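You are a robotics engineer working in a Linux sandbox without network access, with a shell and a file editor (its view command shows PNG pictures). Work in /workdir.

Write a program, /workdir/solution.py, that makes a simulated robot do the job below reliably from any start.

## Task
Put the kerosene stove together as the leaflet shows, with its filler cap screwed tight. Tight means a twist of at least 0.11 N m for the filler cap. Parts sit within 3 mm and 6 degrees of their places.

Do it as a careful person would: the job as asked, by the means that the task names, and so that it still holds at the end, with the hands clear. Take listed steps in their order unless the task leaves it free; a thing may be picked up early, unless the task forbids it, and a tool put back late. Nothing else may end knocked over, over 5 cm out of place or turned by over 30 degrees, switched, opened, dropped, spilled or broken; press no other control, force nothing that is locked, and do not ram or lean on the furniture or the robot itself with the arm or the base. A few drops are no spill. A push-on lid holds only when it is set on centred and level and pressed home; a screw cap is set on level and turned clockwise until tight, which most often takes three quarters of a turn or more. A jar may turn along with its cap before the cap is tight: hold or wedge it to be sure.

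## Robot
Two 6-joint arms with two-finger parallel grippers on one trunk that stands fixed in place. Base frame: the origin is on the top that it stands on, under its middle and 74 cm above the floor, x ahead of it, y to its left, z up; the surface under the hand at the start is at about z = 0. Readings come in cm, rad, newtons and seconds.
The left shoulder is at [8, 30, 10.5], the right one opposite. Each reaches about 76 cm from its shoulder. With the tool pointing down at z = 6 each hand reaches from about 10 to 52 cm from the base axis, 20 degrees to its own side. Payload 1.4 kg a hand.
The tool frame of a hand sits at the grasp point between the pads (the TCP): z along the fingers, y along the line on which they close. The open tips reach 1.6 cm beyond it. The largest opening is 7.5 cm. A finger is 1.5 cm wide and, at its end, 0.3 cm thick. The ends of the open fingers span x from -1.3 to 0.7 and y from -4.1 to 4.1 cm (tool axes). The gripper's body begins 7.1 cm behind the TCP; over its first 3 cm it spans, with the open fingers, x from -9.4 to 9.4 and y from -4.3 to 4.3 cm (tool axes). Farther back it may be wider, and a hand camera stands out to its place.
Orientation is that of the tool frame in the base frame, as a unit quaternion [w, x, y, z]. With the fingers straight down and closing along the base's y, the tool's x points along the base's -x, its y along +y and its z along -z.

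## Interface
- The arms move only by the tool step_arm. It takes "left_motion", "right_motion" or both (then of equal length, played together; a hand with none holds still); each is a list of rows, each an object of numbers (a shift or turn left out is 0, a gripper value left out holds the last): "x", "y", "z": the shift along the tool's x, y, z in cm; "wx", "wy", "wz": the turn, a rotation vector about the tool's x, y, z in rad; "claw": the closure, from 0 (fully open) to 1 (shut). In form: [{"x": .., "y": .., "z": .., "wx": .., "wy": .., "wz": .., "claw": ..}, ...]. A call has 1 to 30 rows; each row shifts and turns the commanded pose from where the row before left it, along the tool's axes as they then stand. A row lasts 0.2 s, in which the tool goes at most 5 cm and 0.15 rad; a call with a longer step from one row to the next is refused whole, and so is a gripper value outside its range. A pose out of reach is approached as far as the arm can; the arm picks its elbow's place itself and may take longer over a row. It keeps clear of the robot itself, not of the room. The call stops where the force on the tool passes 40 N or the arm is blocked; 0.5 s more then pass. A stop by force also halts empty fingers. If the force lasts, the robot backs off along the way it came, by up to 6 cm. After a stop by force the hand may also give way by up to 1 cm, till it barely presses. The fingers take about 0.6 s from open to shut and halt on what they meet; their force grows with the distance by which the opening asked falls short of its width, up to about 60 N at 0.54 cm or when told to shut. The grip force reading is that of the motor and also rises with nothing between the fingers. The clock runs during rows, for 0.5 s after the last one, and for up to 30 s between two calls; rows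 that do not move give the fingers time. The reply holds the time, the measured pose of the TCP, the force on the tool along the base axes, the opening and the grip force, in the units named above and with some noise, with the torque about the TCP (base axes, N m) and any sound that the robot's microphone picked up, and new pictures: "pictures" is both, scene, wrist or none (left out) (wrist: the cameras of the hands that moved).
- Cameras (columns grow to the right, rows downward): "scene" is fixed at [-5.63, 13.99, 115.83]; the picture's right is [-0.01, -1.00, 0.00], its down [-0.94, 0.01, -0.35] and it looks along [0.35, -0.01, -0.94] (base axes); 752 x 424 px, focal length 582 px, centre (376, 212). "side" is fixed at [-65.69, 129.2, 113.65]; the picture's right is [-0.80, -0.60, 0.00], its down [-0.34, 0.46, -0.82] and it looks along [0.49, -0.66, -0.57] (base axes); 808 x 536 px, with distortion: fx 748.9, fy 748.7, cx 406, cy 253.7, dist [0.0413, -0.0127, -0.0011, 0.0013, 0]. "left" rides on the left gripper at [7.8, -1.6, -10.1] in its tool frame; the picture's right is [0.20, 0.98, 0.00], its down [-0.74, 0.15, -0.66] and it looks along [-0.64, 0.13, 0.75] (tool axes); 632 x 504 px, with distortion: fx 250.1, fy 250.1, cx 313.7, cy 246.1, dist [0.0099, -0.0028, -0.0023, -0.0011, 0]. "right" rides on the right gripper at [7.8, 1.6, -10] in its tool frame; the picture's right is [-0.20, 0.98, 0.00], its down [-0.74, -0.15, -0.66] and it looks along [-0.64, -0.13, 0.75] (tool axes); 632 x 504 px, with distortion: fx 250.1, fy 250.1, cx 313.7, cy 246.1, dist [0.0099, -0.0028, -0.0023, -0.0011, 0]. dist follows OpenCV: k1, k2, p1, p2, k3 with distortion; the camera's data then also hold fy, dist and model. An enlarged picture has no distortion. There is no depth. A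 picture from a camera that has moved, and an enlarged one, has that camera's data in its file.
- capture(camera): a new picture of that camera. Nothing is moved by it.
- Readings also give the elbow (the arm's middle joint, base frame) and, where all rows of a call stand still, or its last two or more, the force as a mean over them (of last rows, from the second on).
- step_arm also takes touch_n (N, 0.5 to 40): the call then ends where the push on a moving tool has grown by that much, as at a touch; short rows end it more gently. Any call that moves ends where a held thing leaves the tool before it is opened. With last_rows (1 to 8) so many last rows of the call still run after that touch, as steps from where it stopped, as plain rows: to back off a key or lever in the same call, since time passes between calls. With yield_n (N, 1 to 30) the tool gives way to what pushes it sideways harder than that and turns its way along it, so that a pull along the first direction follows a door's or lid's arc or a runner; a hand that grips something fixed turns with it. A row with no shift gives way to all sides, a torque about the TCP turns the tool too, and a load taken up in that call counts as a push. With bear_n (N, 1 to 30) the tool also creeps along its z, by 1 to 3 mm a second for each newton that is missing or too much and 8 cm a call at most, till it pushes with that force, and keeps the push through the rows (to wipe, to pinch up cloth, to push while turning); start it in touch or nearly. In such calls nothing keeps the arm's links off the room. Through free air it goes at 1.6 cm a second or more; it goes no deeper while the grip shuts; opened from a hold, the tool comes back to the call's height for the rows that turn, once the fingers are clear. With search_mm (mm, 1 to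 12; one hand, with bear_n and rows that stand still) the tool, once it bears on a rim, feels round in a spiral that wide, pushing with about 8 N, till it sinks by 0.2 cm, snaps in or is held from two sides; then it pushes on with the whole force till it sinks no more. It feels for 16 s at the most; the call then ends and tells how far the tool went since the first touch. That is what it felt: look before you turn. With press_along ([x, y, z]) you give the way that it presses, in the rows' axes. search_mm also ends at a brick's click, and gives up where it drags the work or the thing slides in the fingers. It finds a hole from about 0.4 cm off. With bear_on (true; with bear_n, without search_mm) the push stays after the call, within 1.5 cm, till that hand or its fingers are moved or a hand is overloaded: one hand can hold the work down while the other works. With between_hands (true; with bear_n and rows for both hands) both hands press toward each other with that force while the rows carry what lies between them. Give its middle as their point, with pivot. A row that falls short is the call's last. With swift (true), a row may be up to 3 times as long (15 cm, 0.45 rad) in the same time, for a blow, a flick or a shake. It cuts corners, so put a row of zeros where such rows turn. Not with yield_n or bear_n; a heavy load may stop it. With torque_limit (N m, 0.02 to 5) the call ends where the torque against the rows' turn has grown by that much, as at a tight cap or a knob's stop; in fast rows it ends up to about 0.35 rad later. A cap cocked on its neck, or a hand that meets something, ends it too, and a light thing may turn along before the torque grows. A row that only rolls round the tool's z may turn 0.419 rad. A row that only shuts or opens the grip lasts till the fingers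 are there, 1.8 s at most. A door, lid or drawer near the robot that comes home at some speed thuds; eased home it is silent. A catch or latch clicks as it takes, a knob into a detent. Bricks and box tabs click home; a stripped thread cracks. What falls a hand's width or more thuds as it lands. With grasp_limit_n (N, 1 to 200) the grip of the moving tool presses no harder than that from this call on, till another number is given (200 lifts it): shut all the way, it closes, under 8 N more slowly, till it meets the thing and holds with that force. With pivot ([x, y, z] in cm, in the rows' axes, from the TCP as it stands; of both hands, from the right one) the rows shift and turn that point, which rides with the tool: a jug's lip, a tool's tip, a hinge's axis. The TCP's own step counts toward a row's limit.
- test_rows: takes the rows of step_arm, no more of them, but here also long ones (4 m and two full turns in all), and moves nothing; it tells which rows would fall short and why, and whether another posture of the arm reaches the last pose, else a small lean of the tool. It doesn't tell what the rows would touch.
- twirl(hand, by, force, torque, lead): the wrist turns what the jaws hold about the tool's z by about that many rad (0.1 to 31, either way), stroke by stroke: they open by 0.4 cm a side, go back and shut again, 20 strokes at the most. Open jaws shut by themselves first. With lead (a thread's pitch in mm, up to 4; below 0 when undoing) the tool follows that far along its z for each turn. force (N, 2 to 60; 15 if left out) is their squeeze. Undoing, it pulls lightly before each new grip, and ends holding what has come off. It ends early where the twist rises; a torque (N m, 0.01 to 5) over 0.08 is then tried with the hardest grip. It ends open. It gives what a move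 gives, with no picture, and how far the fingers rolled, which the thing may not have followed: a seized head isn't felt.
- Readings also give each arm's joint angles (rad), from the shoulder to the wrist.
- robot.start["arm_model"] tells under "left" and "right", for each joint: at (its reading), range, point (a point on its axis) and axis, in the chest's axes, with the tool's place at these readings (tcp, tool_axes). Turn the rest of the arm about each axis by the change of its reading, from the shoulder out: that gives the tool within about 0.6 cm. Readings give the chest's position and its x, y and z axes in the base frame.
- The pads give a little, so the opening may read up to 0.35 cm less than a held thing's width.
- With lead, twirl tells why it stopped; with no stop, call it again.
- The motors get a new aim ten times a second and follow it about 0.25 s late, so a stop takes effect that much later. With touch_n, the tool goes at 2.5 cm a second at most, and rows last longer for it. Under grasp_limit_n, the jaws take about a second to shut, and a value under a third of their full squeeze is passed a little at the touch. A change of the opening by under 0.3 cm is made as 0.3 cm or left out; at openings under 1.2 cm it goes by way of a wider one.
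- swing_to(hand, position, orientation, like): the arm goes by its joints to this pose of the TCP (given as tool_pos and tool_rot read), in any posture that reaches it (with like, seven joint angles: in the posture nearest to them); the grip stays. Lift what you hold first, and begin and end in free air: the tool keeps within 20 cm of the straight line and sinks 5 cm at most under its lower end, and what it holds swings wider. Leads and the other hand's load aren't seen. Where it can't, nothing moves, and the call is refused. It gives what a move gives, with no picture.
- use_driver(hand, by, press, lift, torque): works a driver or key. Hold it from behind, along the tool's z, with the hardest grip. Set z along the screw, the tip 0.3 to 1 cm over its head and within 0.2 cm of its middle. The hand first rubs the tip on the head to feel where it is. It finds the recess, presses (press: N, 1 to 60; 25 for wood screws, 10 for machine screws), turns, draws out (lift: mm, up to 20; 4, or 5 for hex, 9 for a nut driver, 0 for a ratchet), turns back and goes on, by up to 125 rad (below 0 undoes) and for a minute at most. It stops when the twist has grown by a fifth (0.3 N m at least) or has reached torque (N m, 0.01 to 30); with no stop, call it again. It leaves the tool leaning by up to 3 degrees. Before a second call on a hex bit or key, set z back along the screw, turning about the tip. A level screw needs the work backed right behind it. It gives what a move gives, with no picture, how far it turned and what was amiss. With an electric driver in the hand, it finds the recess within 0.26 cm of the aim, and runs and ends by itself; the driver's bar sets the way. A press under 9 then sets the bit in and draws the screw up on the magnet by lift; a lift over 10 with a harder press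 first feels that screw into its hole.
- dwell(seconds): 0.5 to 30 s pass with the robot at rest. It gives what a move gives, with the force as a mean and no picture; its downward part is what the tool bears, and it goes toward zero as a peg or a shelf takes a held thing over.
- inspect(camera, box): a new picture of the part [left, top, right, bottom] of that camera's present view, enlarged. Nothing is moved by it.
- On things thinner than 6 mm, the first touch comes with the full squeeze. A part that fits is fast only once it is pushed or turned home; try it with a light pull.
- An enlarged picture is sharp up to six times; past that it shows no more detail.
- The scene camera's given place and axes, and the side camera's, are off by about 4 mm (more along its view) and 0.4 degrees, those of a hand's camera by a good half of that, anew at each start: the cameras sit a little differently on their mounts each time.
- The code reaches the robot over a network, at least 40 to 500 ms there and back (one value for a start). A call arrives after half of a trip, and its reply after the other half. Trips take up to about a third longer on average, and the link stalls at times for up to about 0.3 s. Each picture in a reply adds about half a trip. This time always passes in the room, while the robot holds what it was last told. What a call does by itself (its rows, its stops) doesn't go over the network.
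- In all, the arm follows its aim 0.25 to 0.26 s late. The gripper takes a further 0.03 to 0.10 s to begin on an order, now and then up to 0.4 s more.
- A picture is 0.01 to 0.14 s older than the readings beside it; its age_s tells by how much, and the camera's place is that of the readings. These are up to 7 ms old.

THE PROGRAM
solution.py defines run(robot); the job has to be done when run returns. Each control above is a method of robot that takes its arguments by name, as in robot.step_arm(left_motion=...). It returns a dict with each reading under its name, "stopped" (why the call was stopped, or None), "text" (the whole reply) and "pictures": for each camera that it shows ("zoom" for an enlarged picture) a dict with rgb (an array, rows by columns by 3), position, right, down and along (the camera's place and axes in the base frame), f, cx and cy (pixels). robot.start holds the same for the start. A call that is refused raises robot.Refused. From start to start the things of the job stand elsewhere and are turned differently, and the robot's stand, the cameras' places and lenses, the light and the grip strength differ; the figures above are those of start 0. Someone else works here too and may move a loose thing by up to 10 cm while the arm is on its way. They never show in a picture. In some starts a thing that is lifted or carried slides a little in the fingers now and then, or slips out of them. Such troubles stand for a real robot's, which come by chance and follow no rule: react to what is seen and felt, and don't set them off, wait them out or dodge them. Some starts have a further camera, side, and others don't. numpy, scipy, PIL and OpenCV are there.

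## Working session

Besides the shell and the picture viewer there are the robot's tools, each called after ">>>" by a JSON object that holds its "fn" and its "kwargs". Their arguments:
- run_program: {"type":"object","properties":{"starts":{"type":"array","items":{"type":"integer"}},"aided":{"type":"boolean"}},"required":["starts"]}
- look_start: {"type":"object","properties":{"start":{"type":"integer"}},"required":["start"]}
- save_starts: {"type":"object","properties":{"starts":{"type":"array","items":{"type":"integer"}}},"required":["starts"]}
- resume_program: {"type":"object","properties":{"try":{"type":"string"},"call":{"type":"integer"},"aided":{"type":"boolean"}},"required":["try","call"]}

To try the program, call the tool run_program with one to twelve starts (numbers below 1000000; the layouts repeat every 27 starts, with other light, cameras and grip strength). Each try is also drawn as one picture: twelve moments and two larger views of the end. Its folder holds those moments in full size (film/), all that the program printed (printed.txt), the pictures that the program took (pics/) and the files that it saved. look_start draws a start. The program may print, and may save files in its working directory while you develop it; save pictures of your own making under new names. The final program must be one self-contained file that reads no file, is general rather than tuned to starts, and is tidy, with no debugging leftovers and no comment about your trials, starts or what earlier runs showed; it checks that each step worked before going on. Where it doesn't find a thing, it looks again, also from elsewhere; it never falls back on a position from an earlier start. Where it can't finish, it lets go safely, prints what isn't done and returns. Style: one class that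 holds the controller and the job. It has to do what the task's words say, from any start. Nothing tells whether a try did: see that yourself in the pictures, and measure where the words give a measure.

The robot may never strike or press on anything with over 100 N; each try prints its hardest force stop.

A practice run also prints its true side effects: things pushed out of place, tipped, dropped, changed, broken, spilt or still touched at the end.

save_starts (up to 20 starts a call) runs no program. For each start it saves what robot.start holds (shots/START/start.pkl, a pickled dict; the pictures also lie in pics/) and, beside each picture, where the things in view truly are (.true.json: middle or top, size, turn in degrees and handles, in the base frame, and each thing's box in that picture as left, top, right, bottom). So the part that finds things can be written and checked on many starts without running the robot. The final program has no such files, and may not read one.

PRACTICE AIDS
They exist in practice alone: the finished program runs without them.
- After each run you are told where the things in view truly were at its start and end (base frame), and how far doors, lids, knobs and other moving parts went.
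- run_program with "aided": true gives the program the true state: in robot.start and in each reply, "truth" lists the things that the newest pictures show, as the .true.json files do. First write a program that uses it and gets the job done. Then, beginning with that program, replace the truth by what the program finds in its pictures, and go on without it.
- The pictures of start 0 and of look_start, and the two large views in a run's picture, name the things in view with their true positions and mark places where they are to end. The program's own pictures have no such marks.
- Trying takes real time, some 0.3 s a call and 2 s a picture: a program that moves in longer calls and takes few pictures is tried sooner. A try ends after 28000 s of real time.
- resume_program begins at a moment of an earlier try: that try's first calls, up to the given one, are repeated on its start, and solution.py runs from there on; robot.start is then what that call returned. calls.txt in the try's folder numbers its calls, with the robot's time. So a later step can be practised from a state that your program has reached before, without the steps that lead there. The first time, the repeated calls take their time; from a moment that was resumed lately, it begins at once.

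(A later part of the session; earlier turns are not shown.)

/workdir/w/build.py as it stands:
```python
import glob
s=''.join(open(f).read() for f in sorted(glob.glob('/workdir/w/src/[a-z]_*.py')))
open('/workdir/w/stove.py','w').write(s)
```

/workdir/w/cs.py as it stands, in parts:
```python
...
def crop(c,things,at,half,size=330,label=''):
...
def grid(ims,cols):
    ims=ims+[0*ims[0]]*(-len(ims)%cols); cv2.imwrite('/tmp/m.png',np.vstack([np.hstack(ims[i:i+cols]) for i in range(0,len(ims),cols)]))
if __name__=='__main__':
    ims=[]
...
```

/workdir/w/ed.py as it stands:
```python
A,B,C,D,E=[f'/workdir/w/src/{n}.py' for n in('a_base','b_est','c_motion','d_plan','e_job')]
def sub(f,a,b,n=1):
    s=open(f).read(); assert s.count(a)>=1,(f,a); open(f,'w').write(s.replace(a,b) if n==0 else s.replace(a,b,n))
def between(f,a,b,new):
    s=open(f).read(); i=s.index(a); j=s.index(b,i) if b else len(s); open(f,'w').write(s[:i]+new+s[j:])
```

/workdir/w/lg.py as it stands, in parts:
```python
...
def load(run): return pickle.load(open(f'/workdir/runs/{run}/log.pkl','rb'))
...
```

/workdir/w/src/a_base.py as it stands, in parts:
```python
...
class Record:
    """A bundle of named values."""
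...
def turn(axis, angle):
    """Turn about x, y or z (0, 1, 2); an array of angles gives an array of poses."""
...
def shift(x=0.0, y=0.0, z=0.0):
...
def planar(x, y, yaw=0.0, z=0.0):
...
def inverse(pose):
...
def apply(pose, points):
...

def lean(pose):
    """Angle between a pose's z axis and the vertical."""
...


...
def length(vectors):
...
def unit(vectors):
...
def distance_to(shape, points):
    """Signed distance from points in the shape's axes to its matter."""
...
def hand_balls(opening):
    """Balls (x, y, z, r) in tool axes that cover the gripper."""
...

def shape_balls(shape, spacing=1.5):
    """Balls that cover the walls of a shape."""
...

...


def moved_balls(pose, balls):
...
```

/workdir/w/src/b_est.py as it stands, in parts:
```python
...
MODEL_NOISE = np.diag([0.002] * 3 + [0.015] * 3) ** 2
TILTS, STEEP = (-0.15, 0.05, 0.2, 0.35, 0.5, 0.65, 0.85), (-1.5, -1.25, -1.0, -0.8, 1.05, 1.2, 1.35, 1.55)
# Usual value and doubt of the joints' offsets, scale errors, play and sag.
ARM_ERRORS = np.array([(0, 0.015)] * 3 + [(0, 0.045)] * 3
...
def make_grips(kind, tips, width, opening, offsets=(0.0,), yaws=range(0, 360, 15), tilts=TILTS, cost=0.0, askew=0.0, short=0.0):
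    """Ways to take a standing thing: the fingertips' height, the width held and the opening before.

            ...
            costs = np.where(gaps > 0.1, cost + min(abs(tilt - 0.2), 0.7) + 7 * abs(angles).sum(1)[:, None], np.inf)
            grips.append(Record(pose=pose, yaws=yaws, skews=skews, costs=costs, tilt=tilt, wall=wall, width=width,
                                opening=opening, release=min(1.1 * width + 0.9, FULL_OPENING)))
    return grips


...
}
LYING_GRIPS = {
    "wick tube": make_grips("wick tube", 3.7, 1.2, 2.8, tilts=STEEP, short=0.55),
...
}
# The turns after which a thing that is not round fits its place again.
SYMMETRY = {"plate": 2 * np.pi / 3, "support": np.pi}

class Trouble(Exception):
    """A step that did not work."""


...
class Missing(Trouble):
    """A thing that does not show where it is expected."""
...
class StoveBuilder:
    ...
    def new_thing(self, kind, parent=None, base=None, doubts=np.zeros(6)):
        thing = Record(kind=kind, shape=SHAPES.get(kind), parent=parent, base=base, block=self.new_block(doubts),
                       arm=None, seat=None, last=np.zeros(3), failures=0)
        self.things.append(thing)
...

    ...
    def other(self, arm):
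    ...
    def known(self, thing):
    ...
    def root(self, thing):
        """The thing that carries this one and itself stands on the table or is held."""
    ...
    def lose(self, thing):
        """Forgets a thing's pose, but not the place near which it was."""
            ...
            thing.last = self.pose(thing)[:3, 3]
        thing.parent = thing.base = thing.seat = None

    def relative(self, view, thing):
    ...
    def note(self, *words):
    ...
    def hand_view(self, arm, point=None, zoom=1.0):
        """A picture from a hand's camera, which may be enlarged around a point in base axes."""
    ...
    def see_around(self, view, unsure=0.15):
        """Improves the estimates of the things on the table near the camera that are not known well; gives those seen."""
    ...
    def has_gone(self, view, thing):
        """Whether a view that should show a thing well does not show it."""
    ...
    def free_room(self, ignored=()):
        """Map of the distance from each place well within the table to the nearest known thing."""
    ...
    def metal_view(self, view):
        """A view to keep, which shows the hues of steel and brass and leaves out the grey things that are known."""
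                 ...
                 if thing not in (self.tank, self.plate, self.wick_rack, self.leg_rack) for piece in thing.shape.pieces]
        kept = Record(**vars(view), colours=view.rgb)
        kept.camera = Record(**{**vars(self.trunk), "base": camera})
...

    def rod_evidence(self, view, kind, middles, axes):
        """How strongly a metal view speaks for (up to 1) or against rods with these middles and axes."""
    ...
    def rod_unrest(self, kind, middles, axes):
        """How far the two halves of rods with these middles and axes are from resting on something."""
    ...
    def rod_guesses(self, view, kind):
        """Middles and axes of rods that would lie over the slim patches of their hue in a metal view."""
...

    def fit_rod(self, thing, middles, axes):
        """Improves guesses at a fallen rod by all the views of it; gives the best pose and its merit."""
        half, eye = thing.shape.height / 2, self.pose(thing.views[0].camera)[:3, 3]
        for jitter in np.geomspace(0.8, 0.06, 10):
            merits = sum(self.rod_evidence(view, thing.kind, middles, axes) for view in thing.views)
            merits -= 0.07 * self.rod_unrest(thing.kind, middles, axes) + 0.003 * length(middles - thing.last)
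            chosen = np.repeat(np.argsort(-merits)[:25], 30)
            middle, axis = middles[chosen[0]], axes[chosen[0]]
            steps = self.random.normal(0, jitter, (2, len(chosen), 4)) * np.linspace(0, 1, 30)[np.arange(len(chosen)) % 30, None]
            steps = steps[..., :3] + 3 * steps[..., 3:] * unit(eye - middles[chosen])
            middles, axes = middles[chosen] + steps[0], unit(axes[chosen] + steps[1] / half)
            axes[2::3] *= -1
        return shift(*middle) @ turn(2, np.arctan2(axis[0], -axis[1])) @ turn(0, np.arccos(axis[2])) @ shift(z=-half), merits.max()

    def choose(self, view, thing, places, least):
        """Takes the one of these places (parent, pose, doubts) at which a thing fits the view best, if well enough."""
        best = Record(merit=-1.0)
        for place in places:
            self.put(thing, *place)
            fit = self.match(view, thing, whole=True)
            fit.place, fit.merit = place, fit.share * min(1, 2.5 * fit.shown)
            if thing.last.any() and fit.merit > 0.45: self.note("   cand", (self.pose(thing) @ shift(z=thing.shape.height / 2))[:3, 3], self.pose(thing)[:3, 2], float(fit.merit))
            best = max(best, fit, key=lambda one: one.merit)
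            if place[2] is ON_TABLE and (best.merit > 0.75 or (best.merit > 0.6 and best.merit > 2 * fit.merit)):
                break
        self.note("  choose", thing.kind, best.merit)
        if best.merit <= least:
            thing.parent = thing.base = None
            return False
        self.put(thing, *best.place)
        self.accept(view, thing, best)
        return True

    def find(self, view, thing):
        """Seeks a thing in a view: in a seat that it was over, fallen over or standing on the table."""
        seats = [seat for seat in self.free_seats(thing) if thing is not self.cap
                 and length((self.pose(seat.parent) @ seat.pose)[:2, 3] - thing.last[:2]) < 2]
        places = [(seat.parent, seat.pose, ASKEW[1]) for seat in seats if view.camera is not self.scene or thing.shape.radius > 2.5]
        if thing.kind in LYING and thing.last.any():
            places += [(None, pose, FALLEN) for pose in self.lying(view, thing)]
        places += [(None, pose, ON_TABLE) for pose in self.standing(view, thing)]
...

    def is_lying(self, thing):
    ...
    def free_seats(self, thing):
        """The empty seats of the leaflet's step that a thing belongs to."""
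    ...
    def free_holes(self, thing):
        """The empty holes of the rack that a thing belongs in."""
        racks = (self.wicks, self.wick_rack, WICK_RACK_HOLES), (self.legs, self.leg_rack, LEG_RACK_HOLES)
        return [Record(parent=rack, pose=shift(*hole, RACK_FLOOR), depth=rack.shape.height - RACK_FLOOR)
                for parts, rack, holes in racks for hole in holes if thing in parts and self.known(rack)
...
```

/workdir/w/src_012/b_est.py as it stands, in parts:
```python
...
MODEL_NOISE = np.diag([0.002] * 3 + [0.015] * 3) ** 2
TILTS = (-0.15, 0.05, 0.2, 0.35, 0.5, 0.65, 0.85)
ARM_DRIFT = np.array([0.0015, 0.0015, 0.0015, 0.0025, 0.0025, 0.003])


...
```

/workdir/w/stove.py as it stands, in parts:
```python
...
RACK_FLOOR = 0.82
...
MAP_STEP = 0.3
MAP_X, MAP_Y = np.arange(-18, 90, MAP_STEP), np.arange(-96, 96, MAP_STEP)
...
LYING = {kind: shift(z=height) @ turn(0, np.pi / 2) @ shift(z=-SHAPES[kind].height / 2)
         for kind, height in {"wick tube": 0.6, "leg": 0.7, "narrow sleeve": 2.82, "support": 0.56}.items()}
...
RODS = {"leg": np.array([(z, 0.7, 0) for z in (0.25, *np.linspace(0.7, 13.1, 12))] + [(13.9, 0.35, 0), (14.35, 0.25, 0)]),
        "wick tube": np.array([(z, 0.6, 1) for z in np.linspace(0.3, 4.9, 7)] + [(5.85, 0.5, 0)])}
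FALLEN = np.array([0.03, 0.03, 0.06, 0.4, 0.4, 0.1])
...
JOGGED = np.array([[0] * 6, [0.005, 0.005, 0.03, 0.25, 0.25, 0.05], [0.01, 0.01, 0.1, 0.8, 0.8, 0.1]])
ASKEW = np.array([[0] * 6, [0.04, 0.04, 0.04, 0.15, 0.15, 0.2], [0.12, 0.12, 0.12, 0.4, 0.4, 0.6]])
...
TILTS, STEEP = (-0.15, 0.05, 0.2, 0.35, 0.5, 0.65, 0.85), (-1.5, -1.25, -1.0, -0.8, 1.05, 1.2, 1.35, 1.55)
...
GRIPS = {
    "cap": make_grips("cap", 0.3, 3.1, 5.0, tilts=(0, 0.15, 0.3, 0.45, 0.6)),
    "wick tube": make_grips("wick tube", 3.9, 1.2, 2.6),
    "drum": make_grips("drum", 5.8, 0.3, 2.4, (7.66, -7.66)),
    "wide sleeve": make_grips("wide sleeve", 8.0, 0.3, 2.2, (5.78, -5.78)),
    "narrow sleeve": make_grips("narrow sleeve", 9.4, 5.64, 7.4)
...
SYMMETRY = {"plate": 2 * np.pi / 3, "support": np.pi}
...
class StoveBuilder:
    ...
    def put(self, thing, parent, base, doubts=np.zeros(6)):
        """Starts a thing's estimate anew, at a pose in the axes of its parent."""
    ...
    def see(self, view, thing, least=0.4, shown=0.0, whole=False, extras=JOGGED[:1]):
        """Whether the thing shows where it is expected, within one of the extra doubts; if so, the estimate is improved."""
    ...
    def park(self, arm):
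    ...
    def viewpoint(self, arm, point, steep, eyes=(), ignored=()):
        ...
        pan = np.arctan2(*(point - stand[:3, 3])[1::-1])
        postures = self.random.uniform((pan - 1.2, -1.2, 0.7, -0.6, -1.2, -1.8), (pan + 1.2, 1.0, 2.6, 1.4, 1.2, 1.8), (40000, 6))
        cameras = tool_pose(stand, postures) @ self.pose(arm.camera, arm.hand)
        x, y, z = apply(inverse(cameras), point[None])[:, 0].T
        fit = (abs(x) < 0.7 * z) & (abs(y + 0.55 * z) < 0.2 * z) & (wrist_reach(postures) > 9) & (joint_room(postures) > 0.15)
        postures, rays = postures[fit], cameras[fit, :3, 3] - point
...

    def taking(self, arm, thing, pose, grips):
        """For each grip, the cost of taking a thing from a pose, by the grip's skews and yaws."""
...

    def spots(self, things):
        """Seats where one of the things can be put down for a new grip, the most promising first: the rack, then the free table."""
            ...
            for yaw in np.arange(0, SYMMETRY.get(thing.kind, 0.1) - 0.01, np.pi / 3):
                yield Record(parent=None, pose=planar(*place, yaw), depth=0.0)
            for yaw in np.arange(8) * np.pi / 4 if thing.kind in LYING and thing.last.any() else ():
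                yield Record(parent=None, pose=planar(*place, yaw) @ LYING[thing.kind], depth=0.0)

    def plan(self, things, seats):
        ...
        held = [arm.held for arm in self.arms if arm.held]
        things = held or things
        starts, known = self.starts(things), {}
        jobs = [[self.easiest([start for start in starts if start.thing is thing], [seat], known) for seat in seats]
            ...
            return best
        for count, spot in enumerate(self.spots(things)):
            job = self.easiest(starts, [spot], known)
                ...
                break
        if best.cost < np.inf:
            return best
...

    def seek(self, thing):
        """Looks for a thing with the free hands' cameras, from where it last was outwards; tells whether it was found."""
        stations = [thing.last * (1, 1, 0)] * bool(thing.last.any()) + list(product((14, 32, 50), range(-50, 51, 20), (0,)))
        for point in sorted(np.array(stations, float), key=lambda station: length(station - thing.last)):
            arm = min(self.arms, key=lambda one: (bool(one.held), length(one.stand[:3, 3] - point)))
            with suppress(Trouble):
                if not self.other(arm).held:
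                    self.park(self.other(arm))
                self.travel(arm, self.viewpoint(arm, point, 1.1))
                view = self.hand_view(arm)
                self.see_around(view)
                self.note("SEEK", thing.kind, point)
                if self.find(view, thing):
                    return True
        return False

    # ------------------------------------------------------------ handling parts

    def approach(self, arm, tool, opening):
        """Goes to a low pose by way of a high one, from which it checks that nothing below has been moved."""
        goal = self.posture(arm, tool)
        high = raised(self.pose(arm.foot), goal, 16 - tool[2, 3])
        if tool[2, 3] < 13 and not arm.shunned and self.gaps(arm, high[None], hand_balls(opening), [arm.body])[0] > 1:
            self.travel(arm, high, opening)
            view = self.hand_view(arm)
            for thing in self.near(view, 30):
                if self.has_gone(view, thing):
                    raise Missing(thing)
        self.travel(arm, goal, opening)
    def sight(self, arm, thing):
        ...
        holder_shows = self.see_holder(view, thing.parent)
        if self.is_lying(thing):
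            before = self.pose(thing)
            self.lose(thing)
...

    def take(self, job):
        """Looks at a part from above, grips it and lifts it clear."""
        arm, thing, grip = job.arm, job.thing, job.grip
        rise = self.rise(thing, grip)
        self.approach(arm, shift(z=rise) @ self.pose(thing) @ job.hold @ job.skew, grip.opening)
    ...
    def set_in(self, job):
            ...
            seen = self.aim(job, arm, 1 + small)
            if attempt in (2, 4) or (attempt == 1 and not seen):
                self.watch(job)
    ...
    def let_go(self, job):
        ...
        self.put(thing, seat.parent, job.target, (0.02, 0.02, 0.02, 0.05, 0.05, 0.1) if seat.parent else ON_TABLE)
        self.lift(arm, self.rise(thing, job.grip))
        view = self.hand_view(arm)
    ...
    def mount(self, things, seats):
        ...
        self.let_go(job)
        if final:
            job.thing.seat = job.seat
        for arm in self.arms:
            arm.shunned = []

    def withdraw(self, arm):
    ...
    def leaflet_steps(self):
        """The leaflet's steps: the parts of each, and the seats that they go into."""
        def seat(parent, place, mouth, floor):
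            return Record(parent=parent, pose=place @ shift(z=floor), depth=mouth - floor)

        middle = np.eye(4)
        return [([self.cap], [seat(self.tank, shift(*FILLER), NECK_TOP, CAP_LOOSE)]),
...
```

View /tmp/m.png

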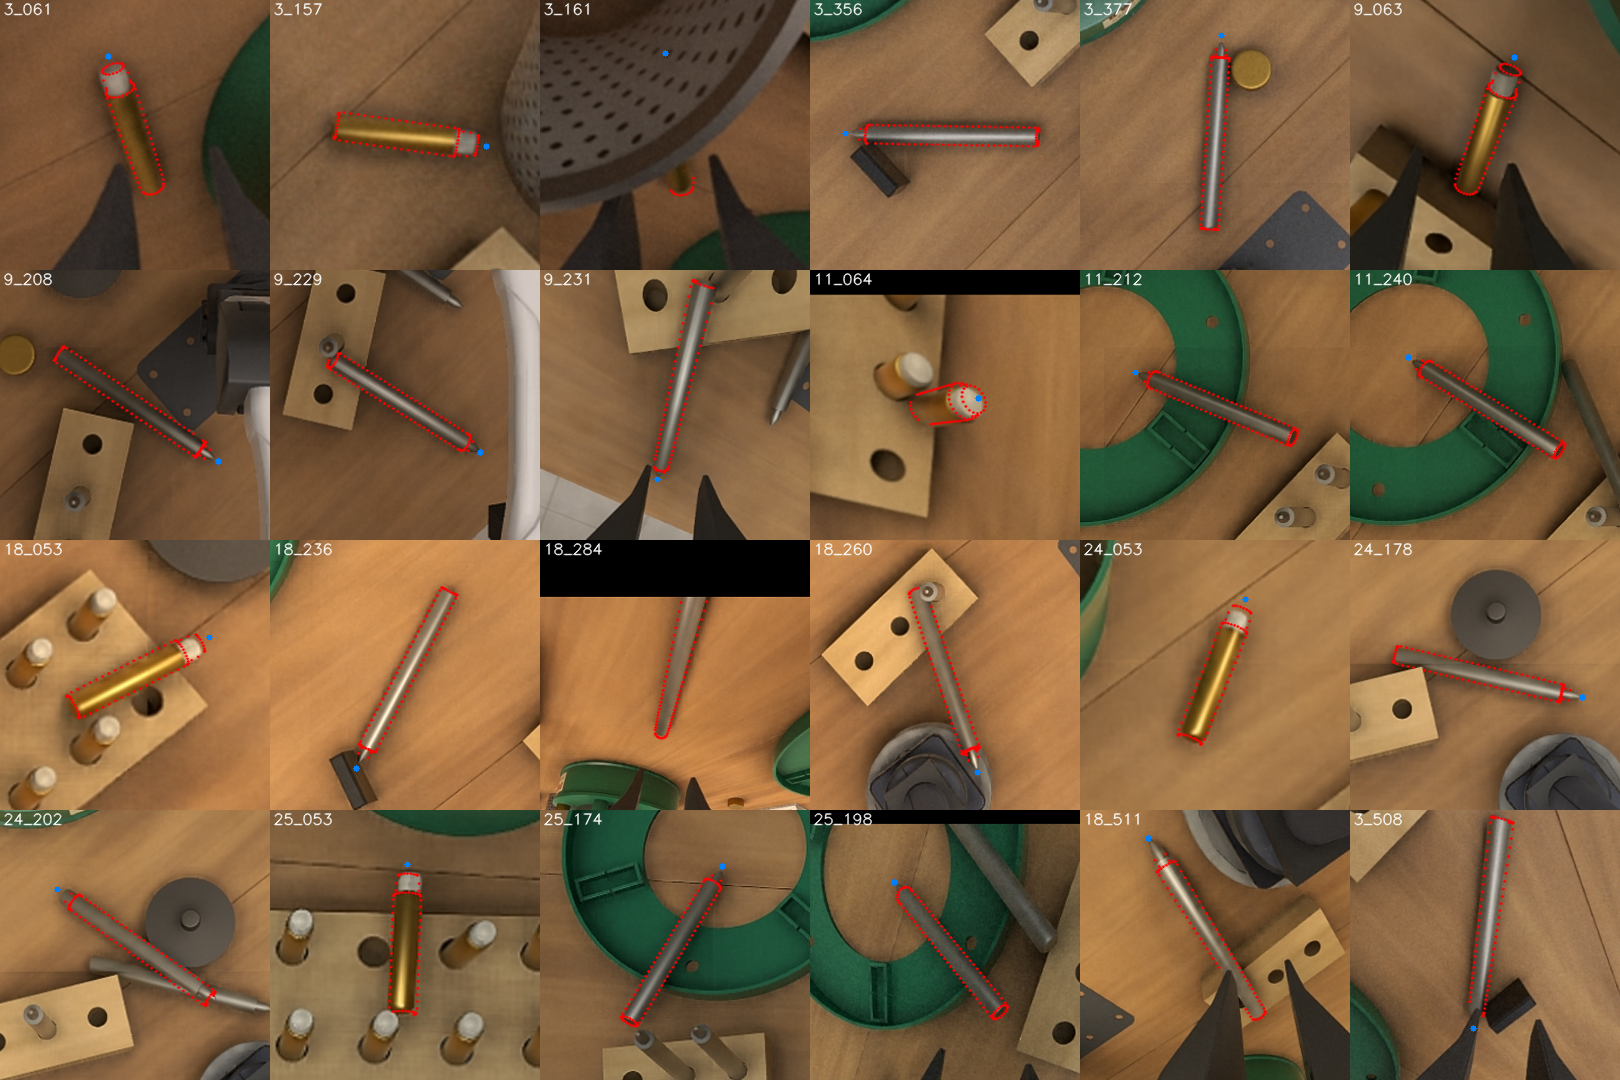

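```bash
cd /workdir/w; cat > p4.py <<'EOF'
from ed import *
between(B,'    def fit_rod(self','    def choose(self','''    def fit_rod(self, thing, middles, axes):
        """Improves guesses at a fallen rod by all the views of it; gives the best pose and each view's evidence for it."""
        half, radius, eye = thing.shape.height / 2, thing.shape.radius, self.pose(thing.views[0].camera)[:3, 3]
        for jitter in np.geomspace(0.8, 0.06, 10):
            evidence = np.array([self.rod_evidence(view, thing.kind, middles, axes) for view in thing.views])
            costs = 0.07 * self.rod_unrest(thing.kind, middles, axes) + 0.003 * length(middles - thing.last) - evidence.sum(0)
            best = np.repeat(costs.argsort()[:25], 30)
            ends = middles[best[0]] + np.outer((-half, half), axes[best[0]])
            steps = self.random.normal(0, jitter, (2, len(best), 4)) * (np.arange(len(best))[:, None] % 30) / 30
            steps = steps[..., :3] + 3 * steps[..., 3:] * unit(eye - middles[best])
            middles, axes = middles[best] + steps[0], unit(axes[best] + steps[1] / half)
            axes[2::3] *= -1
        ends[ends[:, 2] < radius + 0.45, 2] = radius
        return rod_pose(*ends), evidence[:, best[0]]

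    def find_rod(self, view, thing):
        """Seeks a rod in this view and the earlier ones; it counts as found once views from several sides agree."""
        seats, middle = self.free_seats(thing), (0, 0, thing.shape.height / 2)
        holes = {hole: self.pose(hole.parent) @ hole.pose for hole in seats + self.free_holes(thing)}
        thing.views = thing.views[-3:] + [self.metal_view(view)]
        guesses = [self.rod_guesses(one, thing.kind) for one in thing.views]
        guesses += [(apply(pose, middle), pose[:3, 2]) for pose in holes.values()]
        pose, evidence = self.fit_rod(thing, *map(np.vstack, zip(*guesses)))
        thing.lead = apply(pose, middle) if evidence.sum() > 0.3 else None
        self.note("  rod", thing.kind, apply(pose, middle), pose[:3, 2], evidence)
        if len(evidence) < 3 or np.sum(evidence > 0.2) < 2 or evidence.sum() < 0.7:
            return False
        self.put(thing, None, pose, FALLEN)
        for hole, place in holes.items():
            if lean(pose) < 0.2 and length(apply(pose, middle) - apply(place, middle)) < 0.9:
                self.put(thing, hole.parent, hole.pose, ASKEW[1] / 2)
                thing.seat = hole if hole in seats else None
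        return True

    def see_rod(self, view, thing):
        """Adds a view of a lying rod to the earlier ones; tells whether it bears them out."""
        before, thing.base = self.pose(thing), None
        thing.views = thing.views[-3:] + [self.metal_view(view)]
        pose, evidence = self.fit_rod(thing, apply(before, [(0, 0, thing.shape.height / 2)]), before[None, :3, 2])
        self.put(thing, None, pose, FALLEN)
        self.note("  see rod", self.miss(thing, before), evidence)
        return evidence[-1] > -0.15 and length(self.miss(thing, before) * (4, 4, 4, 1, 1, 1)) < 2

''')
sub(A,'def lean(pose):','''def rod_pose(foot, top):
    """A pose at one point whose z axis points at another; its x axis is level."""
    x, y, z = unit(top - foot)
    return shift(*foot) @ turn(2, np.arctan2(x, -y)) @ turn(0, np.arccos(z))


def lean(pose):''')
sub(B,'''standing on the table."""
        seats = [seat''','''standing on the table."""
        if thing.kind in RODS:
            return self.find_rod(view, thing)
        seats = [seat''')
sub(B,'kept = Record(**vars(view), colours=view.rgb)','kept = Record(**vars(view))')
sub(B,'last=np.zeros(3), failures=0)','last=np.zeros(3), lead=None, views=[], failures=0)')
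sub(B,'''        thing.parent = thing.base = thing.seat = None
''','''        thing.parent = thing.base = thing.seat = thing.lead = None
        thing.views = []
''')
between(E,'    def seek(self','    # ------------------------------------------------------------ handling','''    def seek(self, thing):
        """Looks for a thing with the free hands' cameras, from where it last was outwards; tells whether it was found.

        A lead that a view gives is followed up from other sides.
        """
        stations = [thing.last * (1, 1, 0.4)] * 3 * bool(thing.last.any()) + list(product((14, 32, 50), range(-50, 51, 20), (0,)))
        eyes = [self.pose(self.scene)[:3, 3]]
        for station in sorted(np.array(stations, float), key=lambda one: length(one - thing.last)):
            for _ in range(4):
                point = station if thing.lead is None else thing.lead
                arm = min(self.arms, key=lambda one: (bool(one.held), length(one.stand[:3, 3] - point)))
                with suppress(Trouble):
                    if not self.other(arm).held:
                        self.park(self.other(arm))
                    self.travel(arm, self.viewpoint(arm, point, 0.8 if thing.kind in RODS else 1.1, eyes[-3:]))
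                    view = self.hand_view(arm)
                    self.see_around(view)
                    eyes.append(self.pose(arm.camera)[:3, 3])
                    self.note("SEEK", thing.kind, point, eyes[-1] - point)
                    if self.find(view, thing):
                        return True
                if thing.lead is None:
                    break
            else:
                self.lose(thing)
        return False

''')
between(E,'        if self.is_lying(thing):\n            before','    def take(self','''        if not self.is_lying(thing):
            seen = self.see(view, thing, 0.35, extras=ASKEW[:2] if thing.parent else JOGGED)
        elif thing.kind in RODS:
            seen = self.see_rod(view, thing)
        else:
            seen = self.see(view, thing, 0.35, extras=JOGGED) or not self.has_gone(view, thing)
        if not seen:
            raise Missing(thing if holder_shows else self.root(thing))

''')
sub(E,'''        if final:
            job.thing.seat = job.seat
''','''        if final:
            job.thing.seat = job.seat
        elif job.thing.kind in RODS and self.is_lying(job.thing):
            self.lose(job.thing)
''')
sub(E,'if attempt in (2, 4) or (attempt == 1 and not seen):','if attempt in (2, 4) or (attempt == 1 and not seen) or (attempt == 0 and job.grip.rough and depth):')
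sub(D,'(abs(x) < 0.7 * z) & (abs(y + 0.55 * z) < 0.2 * z)','(abs(x) < 0.7 * z) & (abs(y + 0.5 * z) < 0.14 * z)')
sub(D,'(40000, 6)','(60000, 6)')
# grips
sub(B,'tilt=tilt, wall=wall, width=width,\n                                opening','tilt=tilt, wall=wall, width=width,\n                                rough=tilts is STEEP, opening')
between(B,'TILTS, STEEP =','# Usual value','''TILTS = (-0.15, 0.05, 0.2, 0.35, 0.5, 0.65, 0.85)
STEEP = (-2.2, -1.85, -1.5, -1.25, -1.0, -0.8, -0.55, 0.85, 1.05, 1.2, 1.35, 1.55, 1.85, 2.15, 2.4)
''')
between(B,'LYING_GRIPS = {','# The turns after','''# Further grips for things that have fallen.
RESCUE_GRIPS = {
    "cap": make_grips("cap", 0.4, 3.1, 4.2, tilts=(-0.5, -0.35) + TILTS, cost=2, askew=0.25),
    "wick tube": sum((make_grips("wick tube", tips, 1.2, 2.6, tilts=STEEP, short=0.5) for tips in (0.4, 2.2, 3.7)), []),
    "narrow sleeve": sum((make_grips("narrow sleeve", tips, 5.64, 7.4, tilts=STEEP) for tips in (1.5, 5.0, 8.5)), []),
    "spreader": make_grips("spreader", 1.7, 1.58, 2.8, tilts=(-0.5, -0.35) + TILTS, cost=2, askew=0.2),
    "leg": sum((make_grips("leg", tips, 1.4, 2.8, tilts=STEEP, short=0.45) for tips in (1.0, 4.5, 7.5, 11.0)), []),
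    "support": make_grips("support", 1.6, 4.3, 5.8, yaws=(90, 270), tilts=STEEP, short=0.55),
}
''')
sub(A,'def shape_balls(','''def fingers_pass(shape, pose, tools, opening):
    """Whether the fingers get past a shape at a pose on their way straight down to each tool pose."""
    on_the_way = np.array([inverse(pose) @ shift(z=height) @ tools for height in (0.4, 0.8, 1.3, 2.0, 3.0, 4.5)])
    balls = moved_balls(on_the_way, hand_balls(opening))
    return (distance_to(shape, balls[..., :3].reshape(-1, 3)).reshape(balls.shape[:-1]) - balls[..., 3]).min((0, 2)) > 0.2


def shape_balls(''')
between(D,'    def taking(self','    def spots(self','''    def handling(self, arm, thing, pose, lift, grip, tools, opening):
        """The strain of each tool pose with which a grip takes a thing from a pose or leaves it there."""
        costs = self.strain(arm, tools, (0, lift / 2, max(lift, self.rise(thing, pose, grip))), opening, [thing])
        if lean(pose) > 0.2 and np.isfinite(costs).any():
            costs[~fingers_pass(thing.shape, pose, tools, opening)] = np.inf
        return costs

    def setting(self, arm, thing, seat, grip, known):
        """The cost of setting a thing into a seat at each of a grip's yaws; what is worked out is kept in known."""
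        pose = self.pose(seat.parent) @ seat.pose
        if seat not in known:
            known[seat] = self.free_height(thing, pose)
        if (arm, seat, grip) not in known:
            tools, mouth = pose @ turn(2, grip.yaws) @ grip.pose, apply(pose, (0, 0, seat.depth + 0.3))
            cost = self.handling(arm, thing, pose, known[seat], grip, tools, grip.release)
            if seat.parent and thing.shape.radius < 2.5 and np.isfinite(cost).any():
                cost += 2 * self.blindness(arm, shift(z=seat.depth) @ tools, mouth, [thing])
            if seat.parent and grip.rough and thing.kind not in RODS:
                cost += 15
            if seat.parent and thing is self.cap:
                stroke = np.cumprod([np.roll(cost, k) < 8 for k in range(1, 9)], 0).sum(0) * (grip in GRIPS["cap"])
                cost += np.where(stroke > 1, 8 / np.maximum(stroke, 1) + 2 * grip.tilt, np.inf)
            known[arm, seat, grip] = cost
        return known[arm, seat, grip]

    def rise(self, thing, pose, grip):
        """How far the hand has to be raised from a grip for the fingers to be well above a thing at a pose."""
        return (thing.shape.height - grip.pose[2, 3] if lean(pose) < 1 else thing.shape.radius + 1.5) + 3.5

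    def starts(self, things, pose=None, wanted=lambda arm, grip: True):
        """The wanted ways to get hold of one of the things, where it is or at the given pose, with their costs by skew and yaw."""
        for arm in self.arms:
            if arm.held and pose is None:
                yaws = np.arange(0, 6.28, SYMMETRY.get(arm.held.kind, np.radians(15)))
                grip = Record(**{**vars(arm.grip), "pose": self.pose(arm.hand, arm.held), "yaws": yaws})
                return [Record(arm=arm, thing=arm.held, grip=grip, costs=np.where(yaws > 0, np.inf, 0)[None])]
        starts = []
        for thing in things:
            at = self.pose(thing) if pose is None else pose
            fallen = lean(at) > 0.2 or (pose is None and thing.last.any())
            lift = self.free_height(thing, at)
            for arm, grip in product(self.arms, GRIPS[thing.kind] + RESCUE_GRIPS.get(thing.kind, []) * bool(fallen)):
                if wanted(arm, grip):
                    tools = (at @ turn(2, grip.yaws) @ grip.pose @ grip.skews[:, None]).reshape(-1, 4, 4)
                    costs = self.handling(arm, thing, at, lift, grip, tools, grip.opening).reshape(grip.costs.shape)
                    starts.append(Record(arm=arm, thing=thing, grip=grip, costs=costs + grip.costs))
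        return [start for start in starts if start.costs.min() < np.inf]

    def pairing(self, start, seat, known):
        """The easiest job that leads from a start to a seat."""
        arm, thing, grip = start.arm, start.thing, start.grip
        turns = grip.yaws - grip.yaws[:, None]
        costs = start.costs[..., None] + self.setting(arm, thing, seat, grip, known) + 0.7 * self.is_parked(arm)
        if thing.kind in SYMMETRY:
            costs[:, np.cos(2 * np.pi * turns / SYMMETRY[thing.kind]) < 0.999] = np.inf
        skew, i, j = np.unravel_index(costs.argmin(), costs.shape)
        return Record(cost=costs.min() + seat.onward, arm=arm, thing=thing, seat=seat, grip=grip, skew=grip.skews[skew],
                      hold=turn(2, grip.yaws[i]) @ grip.pose, target=seat.pose @ turn(2, turns[i, j]))

    def easiest(self, starts, seats, known):
        return min([Record(cost=np.inf)] + [self.pairing(start, seat, known) for start, seat in product(starts, seats)],
                   key=lambda job: job.cost)

    def onward(self, thing, spot, seats, known):
        """The cost of taking a thing on from a spot to the easiest of these seats."""
        def wanted(arm, grip):
            return any(self.setting(arm, thing, seat, grip, known).min() < np.inf for seat in seats)

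        return self.easiest(self.starts([thing], self.pose(spot.parent) @ spot.pose, wanted), seats, known).cost

''')
between(D,'        for count, spot in enumerate(self.spots','        if best.cost < np.inf:','''        goals = list(seats)
        for count, spot in enumerate(self.spots(things) if starts else ()):
            job, upright = self.easiest(starts, [spot], known), lean(spot.pose) < 1
            is_goal = upright and len(goals) < len(seats) + 6 and things[0].last.any()
            if job.cost < best.cost or is_goal:
                spot.onward = min(self.onward(things[0], spot, seats if upright else goals, known), 60 if held else np.inf)
                spot.onward += 2 if spot.parent else 10 if upright and things[0].kind in RODS else 4
                job.cost += spot.onward
                best = min(best, job, key=lambda one: one.cost)
                goals += [spot] * bool(is_goal and spot.onward < 40)
            if count > 8 and best.cost < 20 + count / 4:
                break
''')
sub(D,'yield Record(parent=None, pose=planar(*place, yaw), depth=0.0)','yield make_seat(None, planar(*place, yaw))')
sub(D,'yield Record(parent=None, pose=planar(*place, yaw) @ LYING[thing.kind], depth=0.0)','yield make_seat(None, planar(*place, yaw) @ LYING[thing.kind])')
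sub(B,'Record(parent=rack, pose=shift(*hole, RACK_FLOOR), depth=rack.shape.height - RACK_FLOOR)','make_seat(rack, shift(*hole), rack.shape.height, RACK_FLOOR)')
between(E,'        def seat(parent, place','        middle = np.eye(4)','')
s=open(E).read(); import re; s=re.sub(r'\[seat\(self','[make_seat(self',s); open(E,'w').write(s)
sub(B,'class Trouble(Exception)','''def make_seat(parent, place, mouth=0.0, floor=0.0):
    """A place for a part in the axes of a parent; onward is the cost of getting on from there, if it is a stop on the way."""
    return Record(parent=parent, pose=place @ shift(z=floor), depth=mouth - floor, onward=0.0)


class Trouble(Exception)''')
sub(E,'rise = self.rise(thing, grip)','rise = self.rise(thing, self.pose(thing), grip)')
sub(E,'self.rise(thing, job.grip)','self.rise(thing, self.pose(thing), job.grip)')
EOF
python3 p4.py; python3 build.py; ls /workdir/cases | grep plan; cat > t66.py <<'EOF'
from cs import *
def fresh(b):
    for t in b.things: t.lead=None; t.views=[]
    for _,ss in b.steps:
        for s in ss: s.onward=0.
def chain(b,things,seats):
    out=[]
    for k in range(5):
        t0=time.time()
        try: j=b.plan(things,seats)
        except Trouble: return ' '.join(out)+' NONE(%d starts) %.0fs'%(len(b.starts(things)),time.time()-t0)
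        out.append('%s%.0f t%.2f h%.1f %s %.0fs;'%(j.arm.side[0],j.cost,j.grip.tilt,j.grip.pose[2,3],'seat' if j.seat in seats else 'rack' if j.seat.parent else 'stand' if lean(j.seat.pose)<1 else 'lie',time.time()-t0))
        if j.seat in seats: return ' '.join(out)
        b.put(j.thing,j.seat.parent,j.target,FALLEN)
    return ' '.join(out)+' LOOP'
if __name__=='__main__':
  for n in sys.argv[1:]:
    d=pickle.load(open('/workdir/cases/plan_019_start%s_%s.pkl'%tuple(n.split('_')),'rb')); b=d['b']; fresh(b); T=d['things']
    print(n,[(t.kind,np.round(b.pose(t)[:3,3],1),np.round(b.pose(t)[:3,2],1)) for t in T][:2],len(d['seats']),[bool(a.held) for a in b.arms]); print('   ',chain(b,T,d['seats']),flush=True)
EOF
python3 t66.py 24_053 25_053 4_054 4_301 9_105 9_264 11_524 18_858
```

```text
plan_019_start11_082.pkl
plan_019_start11_524.pkl
plan_019_start18_858.pkl
plan_019_start24_053.pkl
plan_019_start25_053.pkl
plan_019_start4_054.pkl
plan_019_start4_301.pkl
plan_019_start9_105.pkl
plan_019_start9_264.pkl
24_053 [('wick tube', array([ 32.3, -32.1,   0.6]), array([ 0.5, -0.9, -0. ]))] 8 [False, False]
    r14 t1.55 h1.1 lie 9s; l5 t1.05 h5.1 seat 3s;
25_053 [('wick tube', array([ 30.4, -16.8,   3. ]), array([ 1. , -0.1, -0. ]))] 8 [False, False]
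     NONE(0 starts) 1s
4_054 [('cap', array([23.4, 18.8,  0. ]), array([-0., -0.,  1.]))] 1 [False, False]
    r18 t-0.15 h2.1 stand 4s; l5 t0.00 h1.9 seat 2s;
4_301 [('narrow sleeve', array([ 57.1, -14.9,   2.8]), array([-0.1,  1. , -0. ]))] 1 [False, False]
    r20 t-1.50 h2.3 lie 3s; r12 t0.85 h11.0 stand 4s; l4 t0.85 h11.0 seat 1s;
9_105 [('wick tube', array([ 58.2, -17.1,   0.6]), array([ 0.9, -0.5, -0. ]))] 8 [False, False]
    r18 t2.40 h-0.3 lie 5s; r8 t1.55 h4.4 seat 1s;
9_264 [('leg', array([15.2, 44.6,  0.7]), array([-1. , -0.2, -0. ])), ('leg', array([2.7, 5.6, 0.7]), array([-0.1,  1. ,  0. ]))] 2 [False, False]
    l23 t-1.25 h2.2 lie 4s; l5 t0.85 h9.1 seat 1s;
11_524 [('leg', array([76.5,  4.9,  0.7]), array([0., 1., 0.]))] 1 [False, False]
     NONE(0 starts) 1s
18_858 [('support', array([ 35. , -15.5,  17.4]), array([ 0.2, -0.1,  1. ]))] 1 [False, False]
     NONE(0 starts) 0s
```

```bash
cd /workdir/w; python3 - <<'EOF'
from ed import *
sub(D,"        things = held or things\n","        things = held or sorted(things, key=lambda thing: not thing.last.any())\n")
EOF
python3 build.py; sed -n 1,30p t21.py; cat > t50.py <<'EOF'
from t21 import *
from t66 import chain,fresh
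for s in map(int,sys.argv[1:]):
  r=np.random.default_rng(s)
  for k in (1,6,6,4,8):
        b=load_layout(s); b.note=lambda *a:None
        for things,seats in b.steps[:k]:
            for t,se in zip(things,seats): b.put(t,se.parent,se.pose); t.seat=se
        things,seats=b.steps[k]; t=things[0]; seats=[seats[i] for i in r.permutation(len(seats))]
        for x,se in zip(things[1:],seats[1:]): b.put(x,se.parent,se.pose); x.seat=se
        o=b.pose(t)[:2,3]; b.lose(t); room=b.free_room()
        while True:
            p=o+r.normal(0,8,2); i,j=int((p[1]-MAP_Y[0])/MAP_STEP),int((p[0]-MAP_X[0])/MAP_STEP); P=planar(*p,r.uniform(0,6.28))@LYING[t.kind]
            if room[i,j]>0 and b.clearance(moved_balls(P,shape_balls(t.shape)),[a.body for a in b.arms],-5)>-.2: break
        b.put(t,None,P,FALLEN)
        print(s,t.kind[:6],'@%.0f,%.0f'%tuple(p),chain(b,[t],seats[:1]),flush=True)
EOF
(python3 t50.py 0 2 5 7 > o1.txt 2>&1 &) ; python3 t50.py 10 13 16 20 > o2.txt 2>&1; sleep 20; cat o1.txt o2.txt
```

```text
from dbg import *
def load_layout(s):
    b=pickle.load(open(f'/workdir/w/lay/{s}.pkl','rb'))
    for a in b.arms: a.joints=PARKED[a.side].copy(); a.body.shape=arm_shape(a.stand,a.joints)
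    return b
def parked(b,x): x.joints=PARKED[x.side].copy(); x.body.shape=arm_shape(x.stand,x.joints)
if __name__=='__main__':
  for s in map(int,sys.argv[1:]):
    b=load_layout(s); t0=time.time(); out=[]; tr=0
    for things,seats in b.steps:
        things=list(things); seats=list(seats); o=things[0].kind[:4]+':'; n=0
        while things:
            n+=1
            try:
                if n>12: raise Trouble('loop')
                p=b.plan(things,seats)
                o+=' %s%.0f(%.1f)%s'%(p.arm.side[0],p.cost,p.grip.tilt,'' if p.seat in seats else '>' if p.seat.parent is None else '>R')+('s' if abs(p.skew-np.eye(4)).max()>.01 else ''); a=p.arm; t1=time.time()
                for x in b.arms:
                    if x is not a: parked(b,x)
                try:
                    P=b.pose(p.thing); q=b.posture(a,shift(z=b.rise(p.thing,p.grip))@P@p.hold@p.skew); b.route(a,q,p.grip.opening)
                    a.joints=b.posture(a,shift(z=b.free_height(p.thing,P)+.3)@P@p.hold@p.skew); a.joints=a.joints-(b.true_joints(a)-a.joints)
                    b.put(p.thing,a.hand,inverse(p.hold)); a.held=p.thing
                    T=b.pose(p.seat.parent)@p.target
                    b.route(a,raised(b.pose(a.foot),b.posture(a,shift(z=p.seat.depth+1.5)@T@p.hold),max(0,b.free_height(p.thing,T)-p.seat.depth-1.5)),p.grip.width)
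                except Trouble as e: o+='NOWAY'+('h' if a.held else 'e')
                T=b.pose(p.seat.parent)@p.target; a.held=None; a.joints=b.posture(a,shift(z=b.rise(p.thing,p.grip))@T@p.hold); tr+=time.time()-t1
            except Trouble:
                p=Record(thing=things[0],seat=seats[0],target=seats[0].pose); o+=' NONE'
            b.put(p.thing,p.seat.parent,p.target)
Traceback (most recent call last):
  File "/workdir/w/t50.py", line 16, in <module>
    print(s,t.kind[:6],'@%.0f,%.0f'%tuple(p),chain(b,[t],seats[:1]),flush=True)
                                             ~~~~~^^^^^^^^^^^^^^^^^
  File "/workdir/w/t66.py", line 10, in chain
    try: j=b.plan(things,seats)
           ~~~~~~^^^^^^^^^^^^^^
  File "/workdir/w/stove.py", line 1691, in plan
    jobs = [[self.easiest([start for start in starts if start.thing is thing], [seat], known) for seat in seats]
             ~~~~~~~~~~~~^^^^^^^^^^^^^^^^^^^^^^^^^^^^^^^^^^^^^^^^^^^^^^^^^^^^^^^^^^^^^^^^^^^^
  File "/workdir/w/stove.py", line 1652, in easiest
    return min([Record(cost=np.inf)] + [self.pairing(start, seat, known) for start, seat in product(starts, seats)],
                                        ~~~~~~~~~~~~^^^^^^^^^^^^^^^^^^^^
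  File "/workdir/w/stove.py", line 1648, in pairing
    return Record(cost=costs.min() + seat.onward, arm=arm, thing=thing, seat=seat, grip=grip, skew=grip.skews[skew],
                                     ^^^^^^^^^^^
AttributeError: 'Record' object has no attribute 'onward'
Traceback (most recent call last):
  File "/workdir/w/t50.py", line 16, in <module>
    print(s,t.kind[:6],'@%.0f,%.0f'%tuple(p),chain(b,[t],seats[:1]),flush=True)
                                             ~~~~~^^^^^^^^^^^^^^^^^
  File "/workdir/w/t66.py", line 10, in chain
    try: j=b.plan(things,seats)
           ~~~~~~^^^^^^^^^^^^^^
  File "/workdir/w/stove.py", line 1691, in plan
    jobs = [[self.easiest([start for start in starts if start.thing is thing], [seat], known) for seat in seats]
             ~~~~~~~~~~~~^^^^^^^^^^^^^^^^^^^^^^^^^^^^^^^^^^^^^^^^^^^^^^^^^^^^^^^^^^^^^^^^^^^^
  File "/workdir/w/stove.py", line 1652, in easiest
    return min([Record(cost=np.inf)] + [self.pairing(start, seat, known) for start, seat in product(starts, seats)],
                                        ~~~~~~~~~~~~^^^^^^^^^^^^^^^^^^^^
  File "/workdir/w/stove.py", line 1648, in pairing
    return Record(cost=costs.min() + seat.onward, arm=arm, thing=thing, seat=seat, grip=grip, skew=grip.skews[skew],
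                                     ^^^^^^^^^^^
AttributeError: 'Record' object has no attribute 'onward'
```

```bash
cd /workdir/w; python3 - <<'EOF'
from ed import *
sub('t21.py',"    return b\n","    for t in b.things: t.lead=None; t.views=[]\n    b.steps=b.leaflet_steps()\n    return b\n")
sub('t21.py','b.rise(p.thing,p.grip))@P','b.rise(p.thing,P,p.grip))@P'); sub('t21.py','b.rise(p.thing,p.grip))@T','b.rise(p.thing,T,p.grip))@T')
EOF
python3 t50.py 0 2 5 7 > o1.txt 2>&1 & python3 t50.py 10 13 16 20 > o2.txt 2>&1; wait; cat o1.txt o2.txt | tail -42
```

```text
0 wick t @30,-27 r21 t2.15 h1.9 lie 3s; l11 t-0.80 h5.3 rack 2s; l3 t0.35 h5.6 seat 1s;
0 leg @22,30 l5 t1.20 h8.7 seat 1s;
0 leg @25,52 l5 t-1.25 h12.2 seat 0s;
0 narrow @2,15 l12 t1.35 h9.5 stand 1s; l4 t0.85 h11.0 seat 1s;
0 suppor @19,24  NONE(0 starts) 0s
2 wick t @35,-55 r10 t-1.00 h5.2 rack 2s; r3 t0.35 h5.6 seat 0s;
2 leg @25,-3 r12 t-1.25 h12.2 rack 1s; r4 t0.65 h12.3 seat 1s;
2 leg @23,-9 l5 t1.35 h8.5 seat 1s;
2 narrow @35,-72 r4 t0.85 h11.0 seat 0s;
2 suppor @30,34 l14 t-0.80 h3.2 stand 2s; r4 t0.65 h3.2 seat 0s;
5 wick t @32,-61 r17 t-1.50 h4.5 lie 2s; r7 t1.05 h5.1 seat 1s;
5 leg @13,-13 r15 t-1.25 h5.7 seat 4s;
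5 leg @19,-11 r6 t1.35 h5.5 seat 1s;
5 narrow @49,-33 r28 t-1.50 h2.3 lie 1s; r19 t1.05 h9.9 seat 1s;
5 suppor @14,-8 l23 t1.55 h2.3 lie 2s; l15 t0.85 h3.2 stand 2s; r6 t0.65 h3.2 seat 0s;
7 wick t @22,-70 r16 t1.85 h0.6 lie 2s; r6 t0.85 h5.3 seat 1s;
7 leg @16,-16 l7 t1.85 h7.7 seat 1s;
7 leg @17,-11 l6 t1.55 h5.2 seat 1s;
7 narrow @18,-31 r29 t-1.85 h1.7 lie 2s; r20 t1.20 h9.7 seat 1s;
7 suppor @35,30 l13 t0.85 h3.2 stand 2s; r4 t0.65 h3.2 seat 0s;
10 wick t @19,-53 r6 t0.85 h5.3 seat 1s;
10 leg @13,5 l4 t1.55 h8.2 seat 1s;
10 leg @7,7 l11 t-1.00 h9.0 rack 5s; r4 t0.65 h12.3 seat 1s;
10 narrow @53,-12 r20 t2.15 h8.2 lie 1s; r11 t1.20 h9.7 stand 3s; r3 t0.85 h11.0 seat 0s;
10 suppor @15,-12  NONE(0 starts) 0s
13 wick t @33,-40 r11 t-1.00 h5.2 rack 2s; r4 t0.50 h5.6 seat 0s;
13 leg @26,7 r5 t1.55 h5.2 seat 1s;
13 leg @14,-3 l4 t1.55 h8.2 seat 1s;
13 narrow @40,-41 r11 t1.35 h9.5 stand 3s; r3 t0.85 h11.0 seat 0s;
13 suppor @21,43 l24 t1.55 h2.3 lie 2s; r15 t-0.80 h3.2 stand 2s; r5 t0.85 h3.1 seat 0s;
16 wick t @7,-14 r17 t1.55 h4.4 seat 4s;
16 leg @-4,51 l5 t1.20 h5.7 seat 0s;
16 leg @18,54 l8 t1.05 h12.4 seat 1s;
16 narrow @54,25 l19 t1.85 h5.2 lie 2s; r11 t1.20 h9.7 stand 4s; l3 t0.85 h11.0 seat 1s;
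16 suppor @29,80 l24 t2.40 h0.9 lie 1s; r13 t0.85 h3.2 stand 2s; l4 t0.65 h3.2 seat 0s;
20 wick t @24,-23 r6 t0.85 h5.3 seat 1s;
20 leg @18,29 l4 t1.55 h8.2 seat 1s;
20 leg @21,27 l14 t-1.50 h1.8 lie 4s; r5 t1.55 h8.2 seat 1s;
20 narrow @2,-12 r29 t1.85 h1.7 lie 4s; r11 t1.35 h9.5 stand 3s; l4 t0.65 h11.1 seat 1s;
20 suppor @40,63 l24 t-1.85 h1.8 lie 2s; l14 t-0.80 h3.2 stand 1s; l4 t0.85 h3.1 seat 0s;
```

```bash
cd /workdir/w; cat > t67.py <<'EOF'
from t64 import *
ims=[]
for n in ('4_265','4_268','22_216','22_218','18_673','18_697','18_757'):
    c=C[n]; b,t=c.b,c.thing; t.lead=None
    with contextlib.redirect_stdout(io.StringIO()) as o: ok=b.find(c.view,t)
    print(n,ok,o.getvalue()[-700:])
    mid=(b.pose(t)@shift(z=t.shape.height/2))[:3,3] if ok else t.last
    ims.append(crop(c,[],mid,t.shape.height*.55+1.5,size=400,label=n))
grid(ims,4)
EOF
python3 t67.py
```

```text
4_265 True []    cand [-3.6  38.7   2.82] [0.75 0.66 0.  ] 0.85
[]    cand [-3.6  38.7   2.82] [-0.75 -0.66  0.  ] 0.86
[]    cand [-3.9  34.8   2.82] [ 0.71 -0.7   0.  ] 0.57
[]    cand [-3.9  34.8   2.82] [-0.71  0.7   0.  ] 0.58
[]   choose narrow sleeve 0.86

4_268 False []   choose narrow sleeve 0.24

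22_216 True []    cand [  0.9  -33.9    2.82] [ 0.76 -0.65  0.  ] 0.88
[]    cand [  0.9  -33.9    2.82] [-0.76  0.65  0.  ] 0.84
[]   choose narrow sleeve 0.88

22_218 False []   choose narrow sleeve 0.36

18_673 True []    cand [23.4   6.9   0.56] [0.61 0.79 0.  ] 0.71
[]    cand [23.4   6.9   0.56] [-0.61 -0.79  0.  ] 0.78
[]    cand [  0.9  -48.     0.56] [0.74 0.68 0.  ] 0.48
[]    cand [  0.9  -48.     0.56] [-0.74 -0.68  0.  ] 0.51
[]   choose support 0.78

18_697 True []    cand [20.1  12.9   0.56] [ 0.48 -0.88  0.  ] 0.56
[]    cand [20.1  12.9   0.56] [-0.48  0.88  0.  ] 0.52
[]    cand [29.1  28.2   1.88] [0. 0. 1.] 0.73
[]    cand [  1.2  -29.1    1.88] [0. 0. 1.] 0.56
[]   choose support 0.73

18_757 True []    cand [19.8  13.2   0.56] [ 0.48 -0.88  0.  ] 0.73
[]    cand [19.8  13.2   0.56] [-0.48  0.88  0.  ] 0.64
[]    cand [18.9   5.7   0.56] [0.84 0.55 0.  ] 0.54
[]    cand [18.9   5.7   0.56] [-0.84 -0.55  0.  ] 0.55
[]    cand [27.6   9.6   0.56] [ 0.74 -0.68  0.  ] 0.59
[]   choose support 0.73
```

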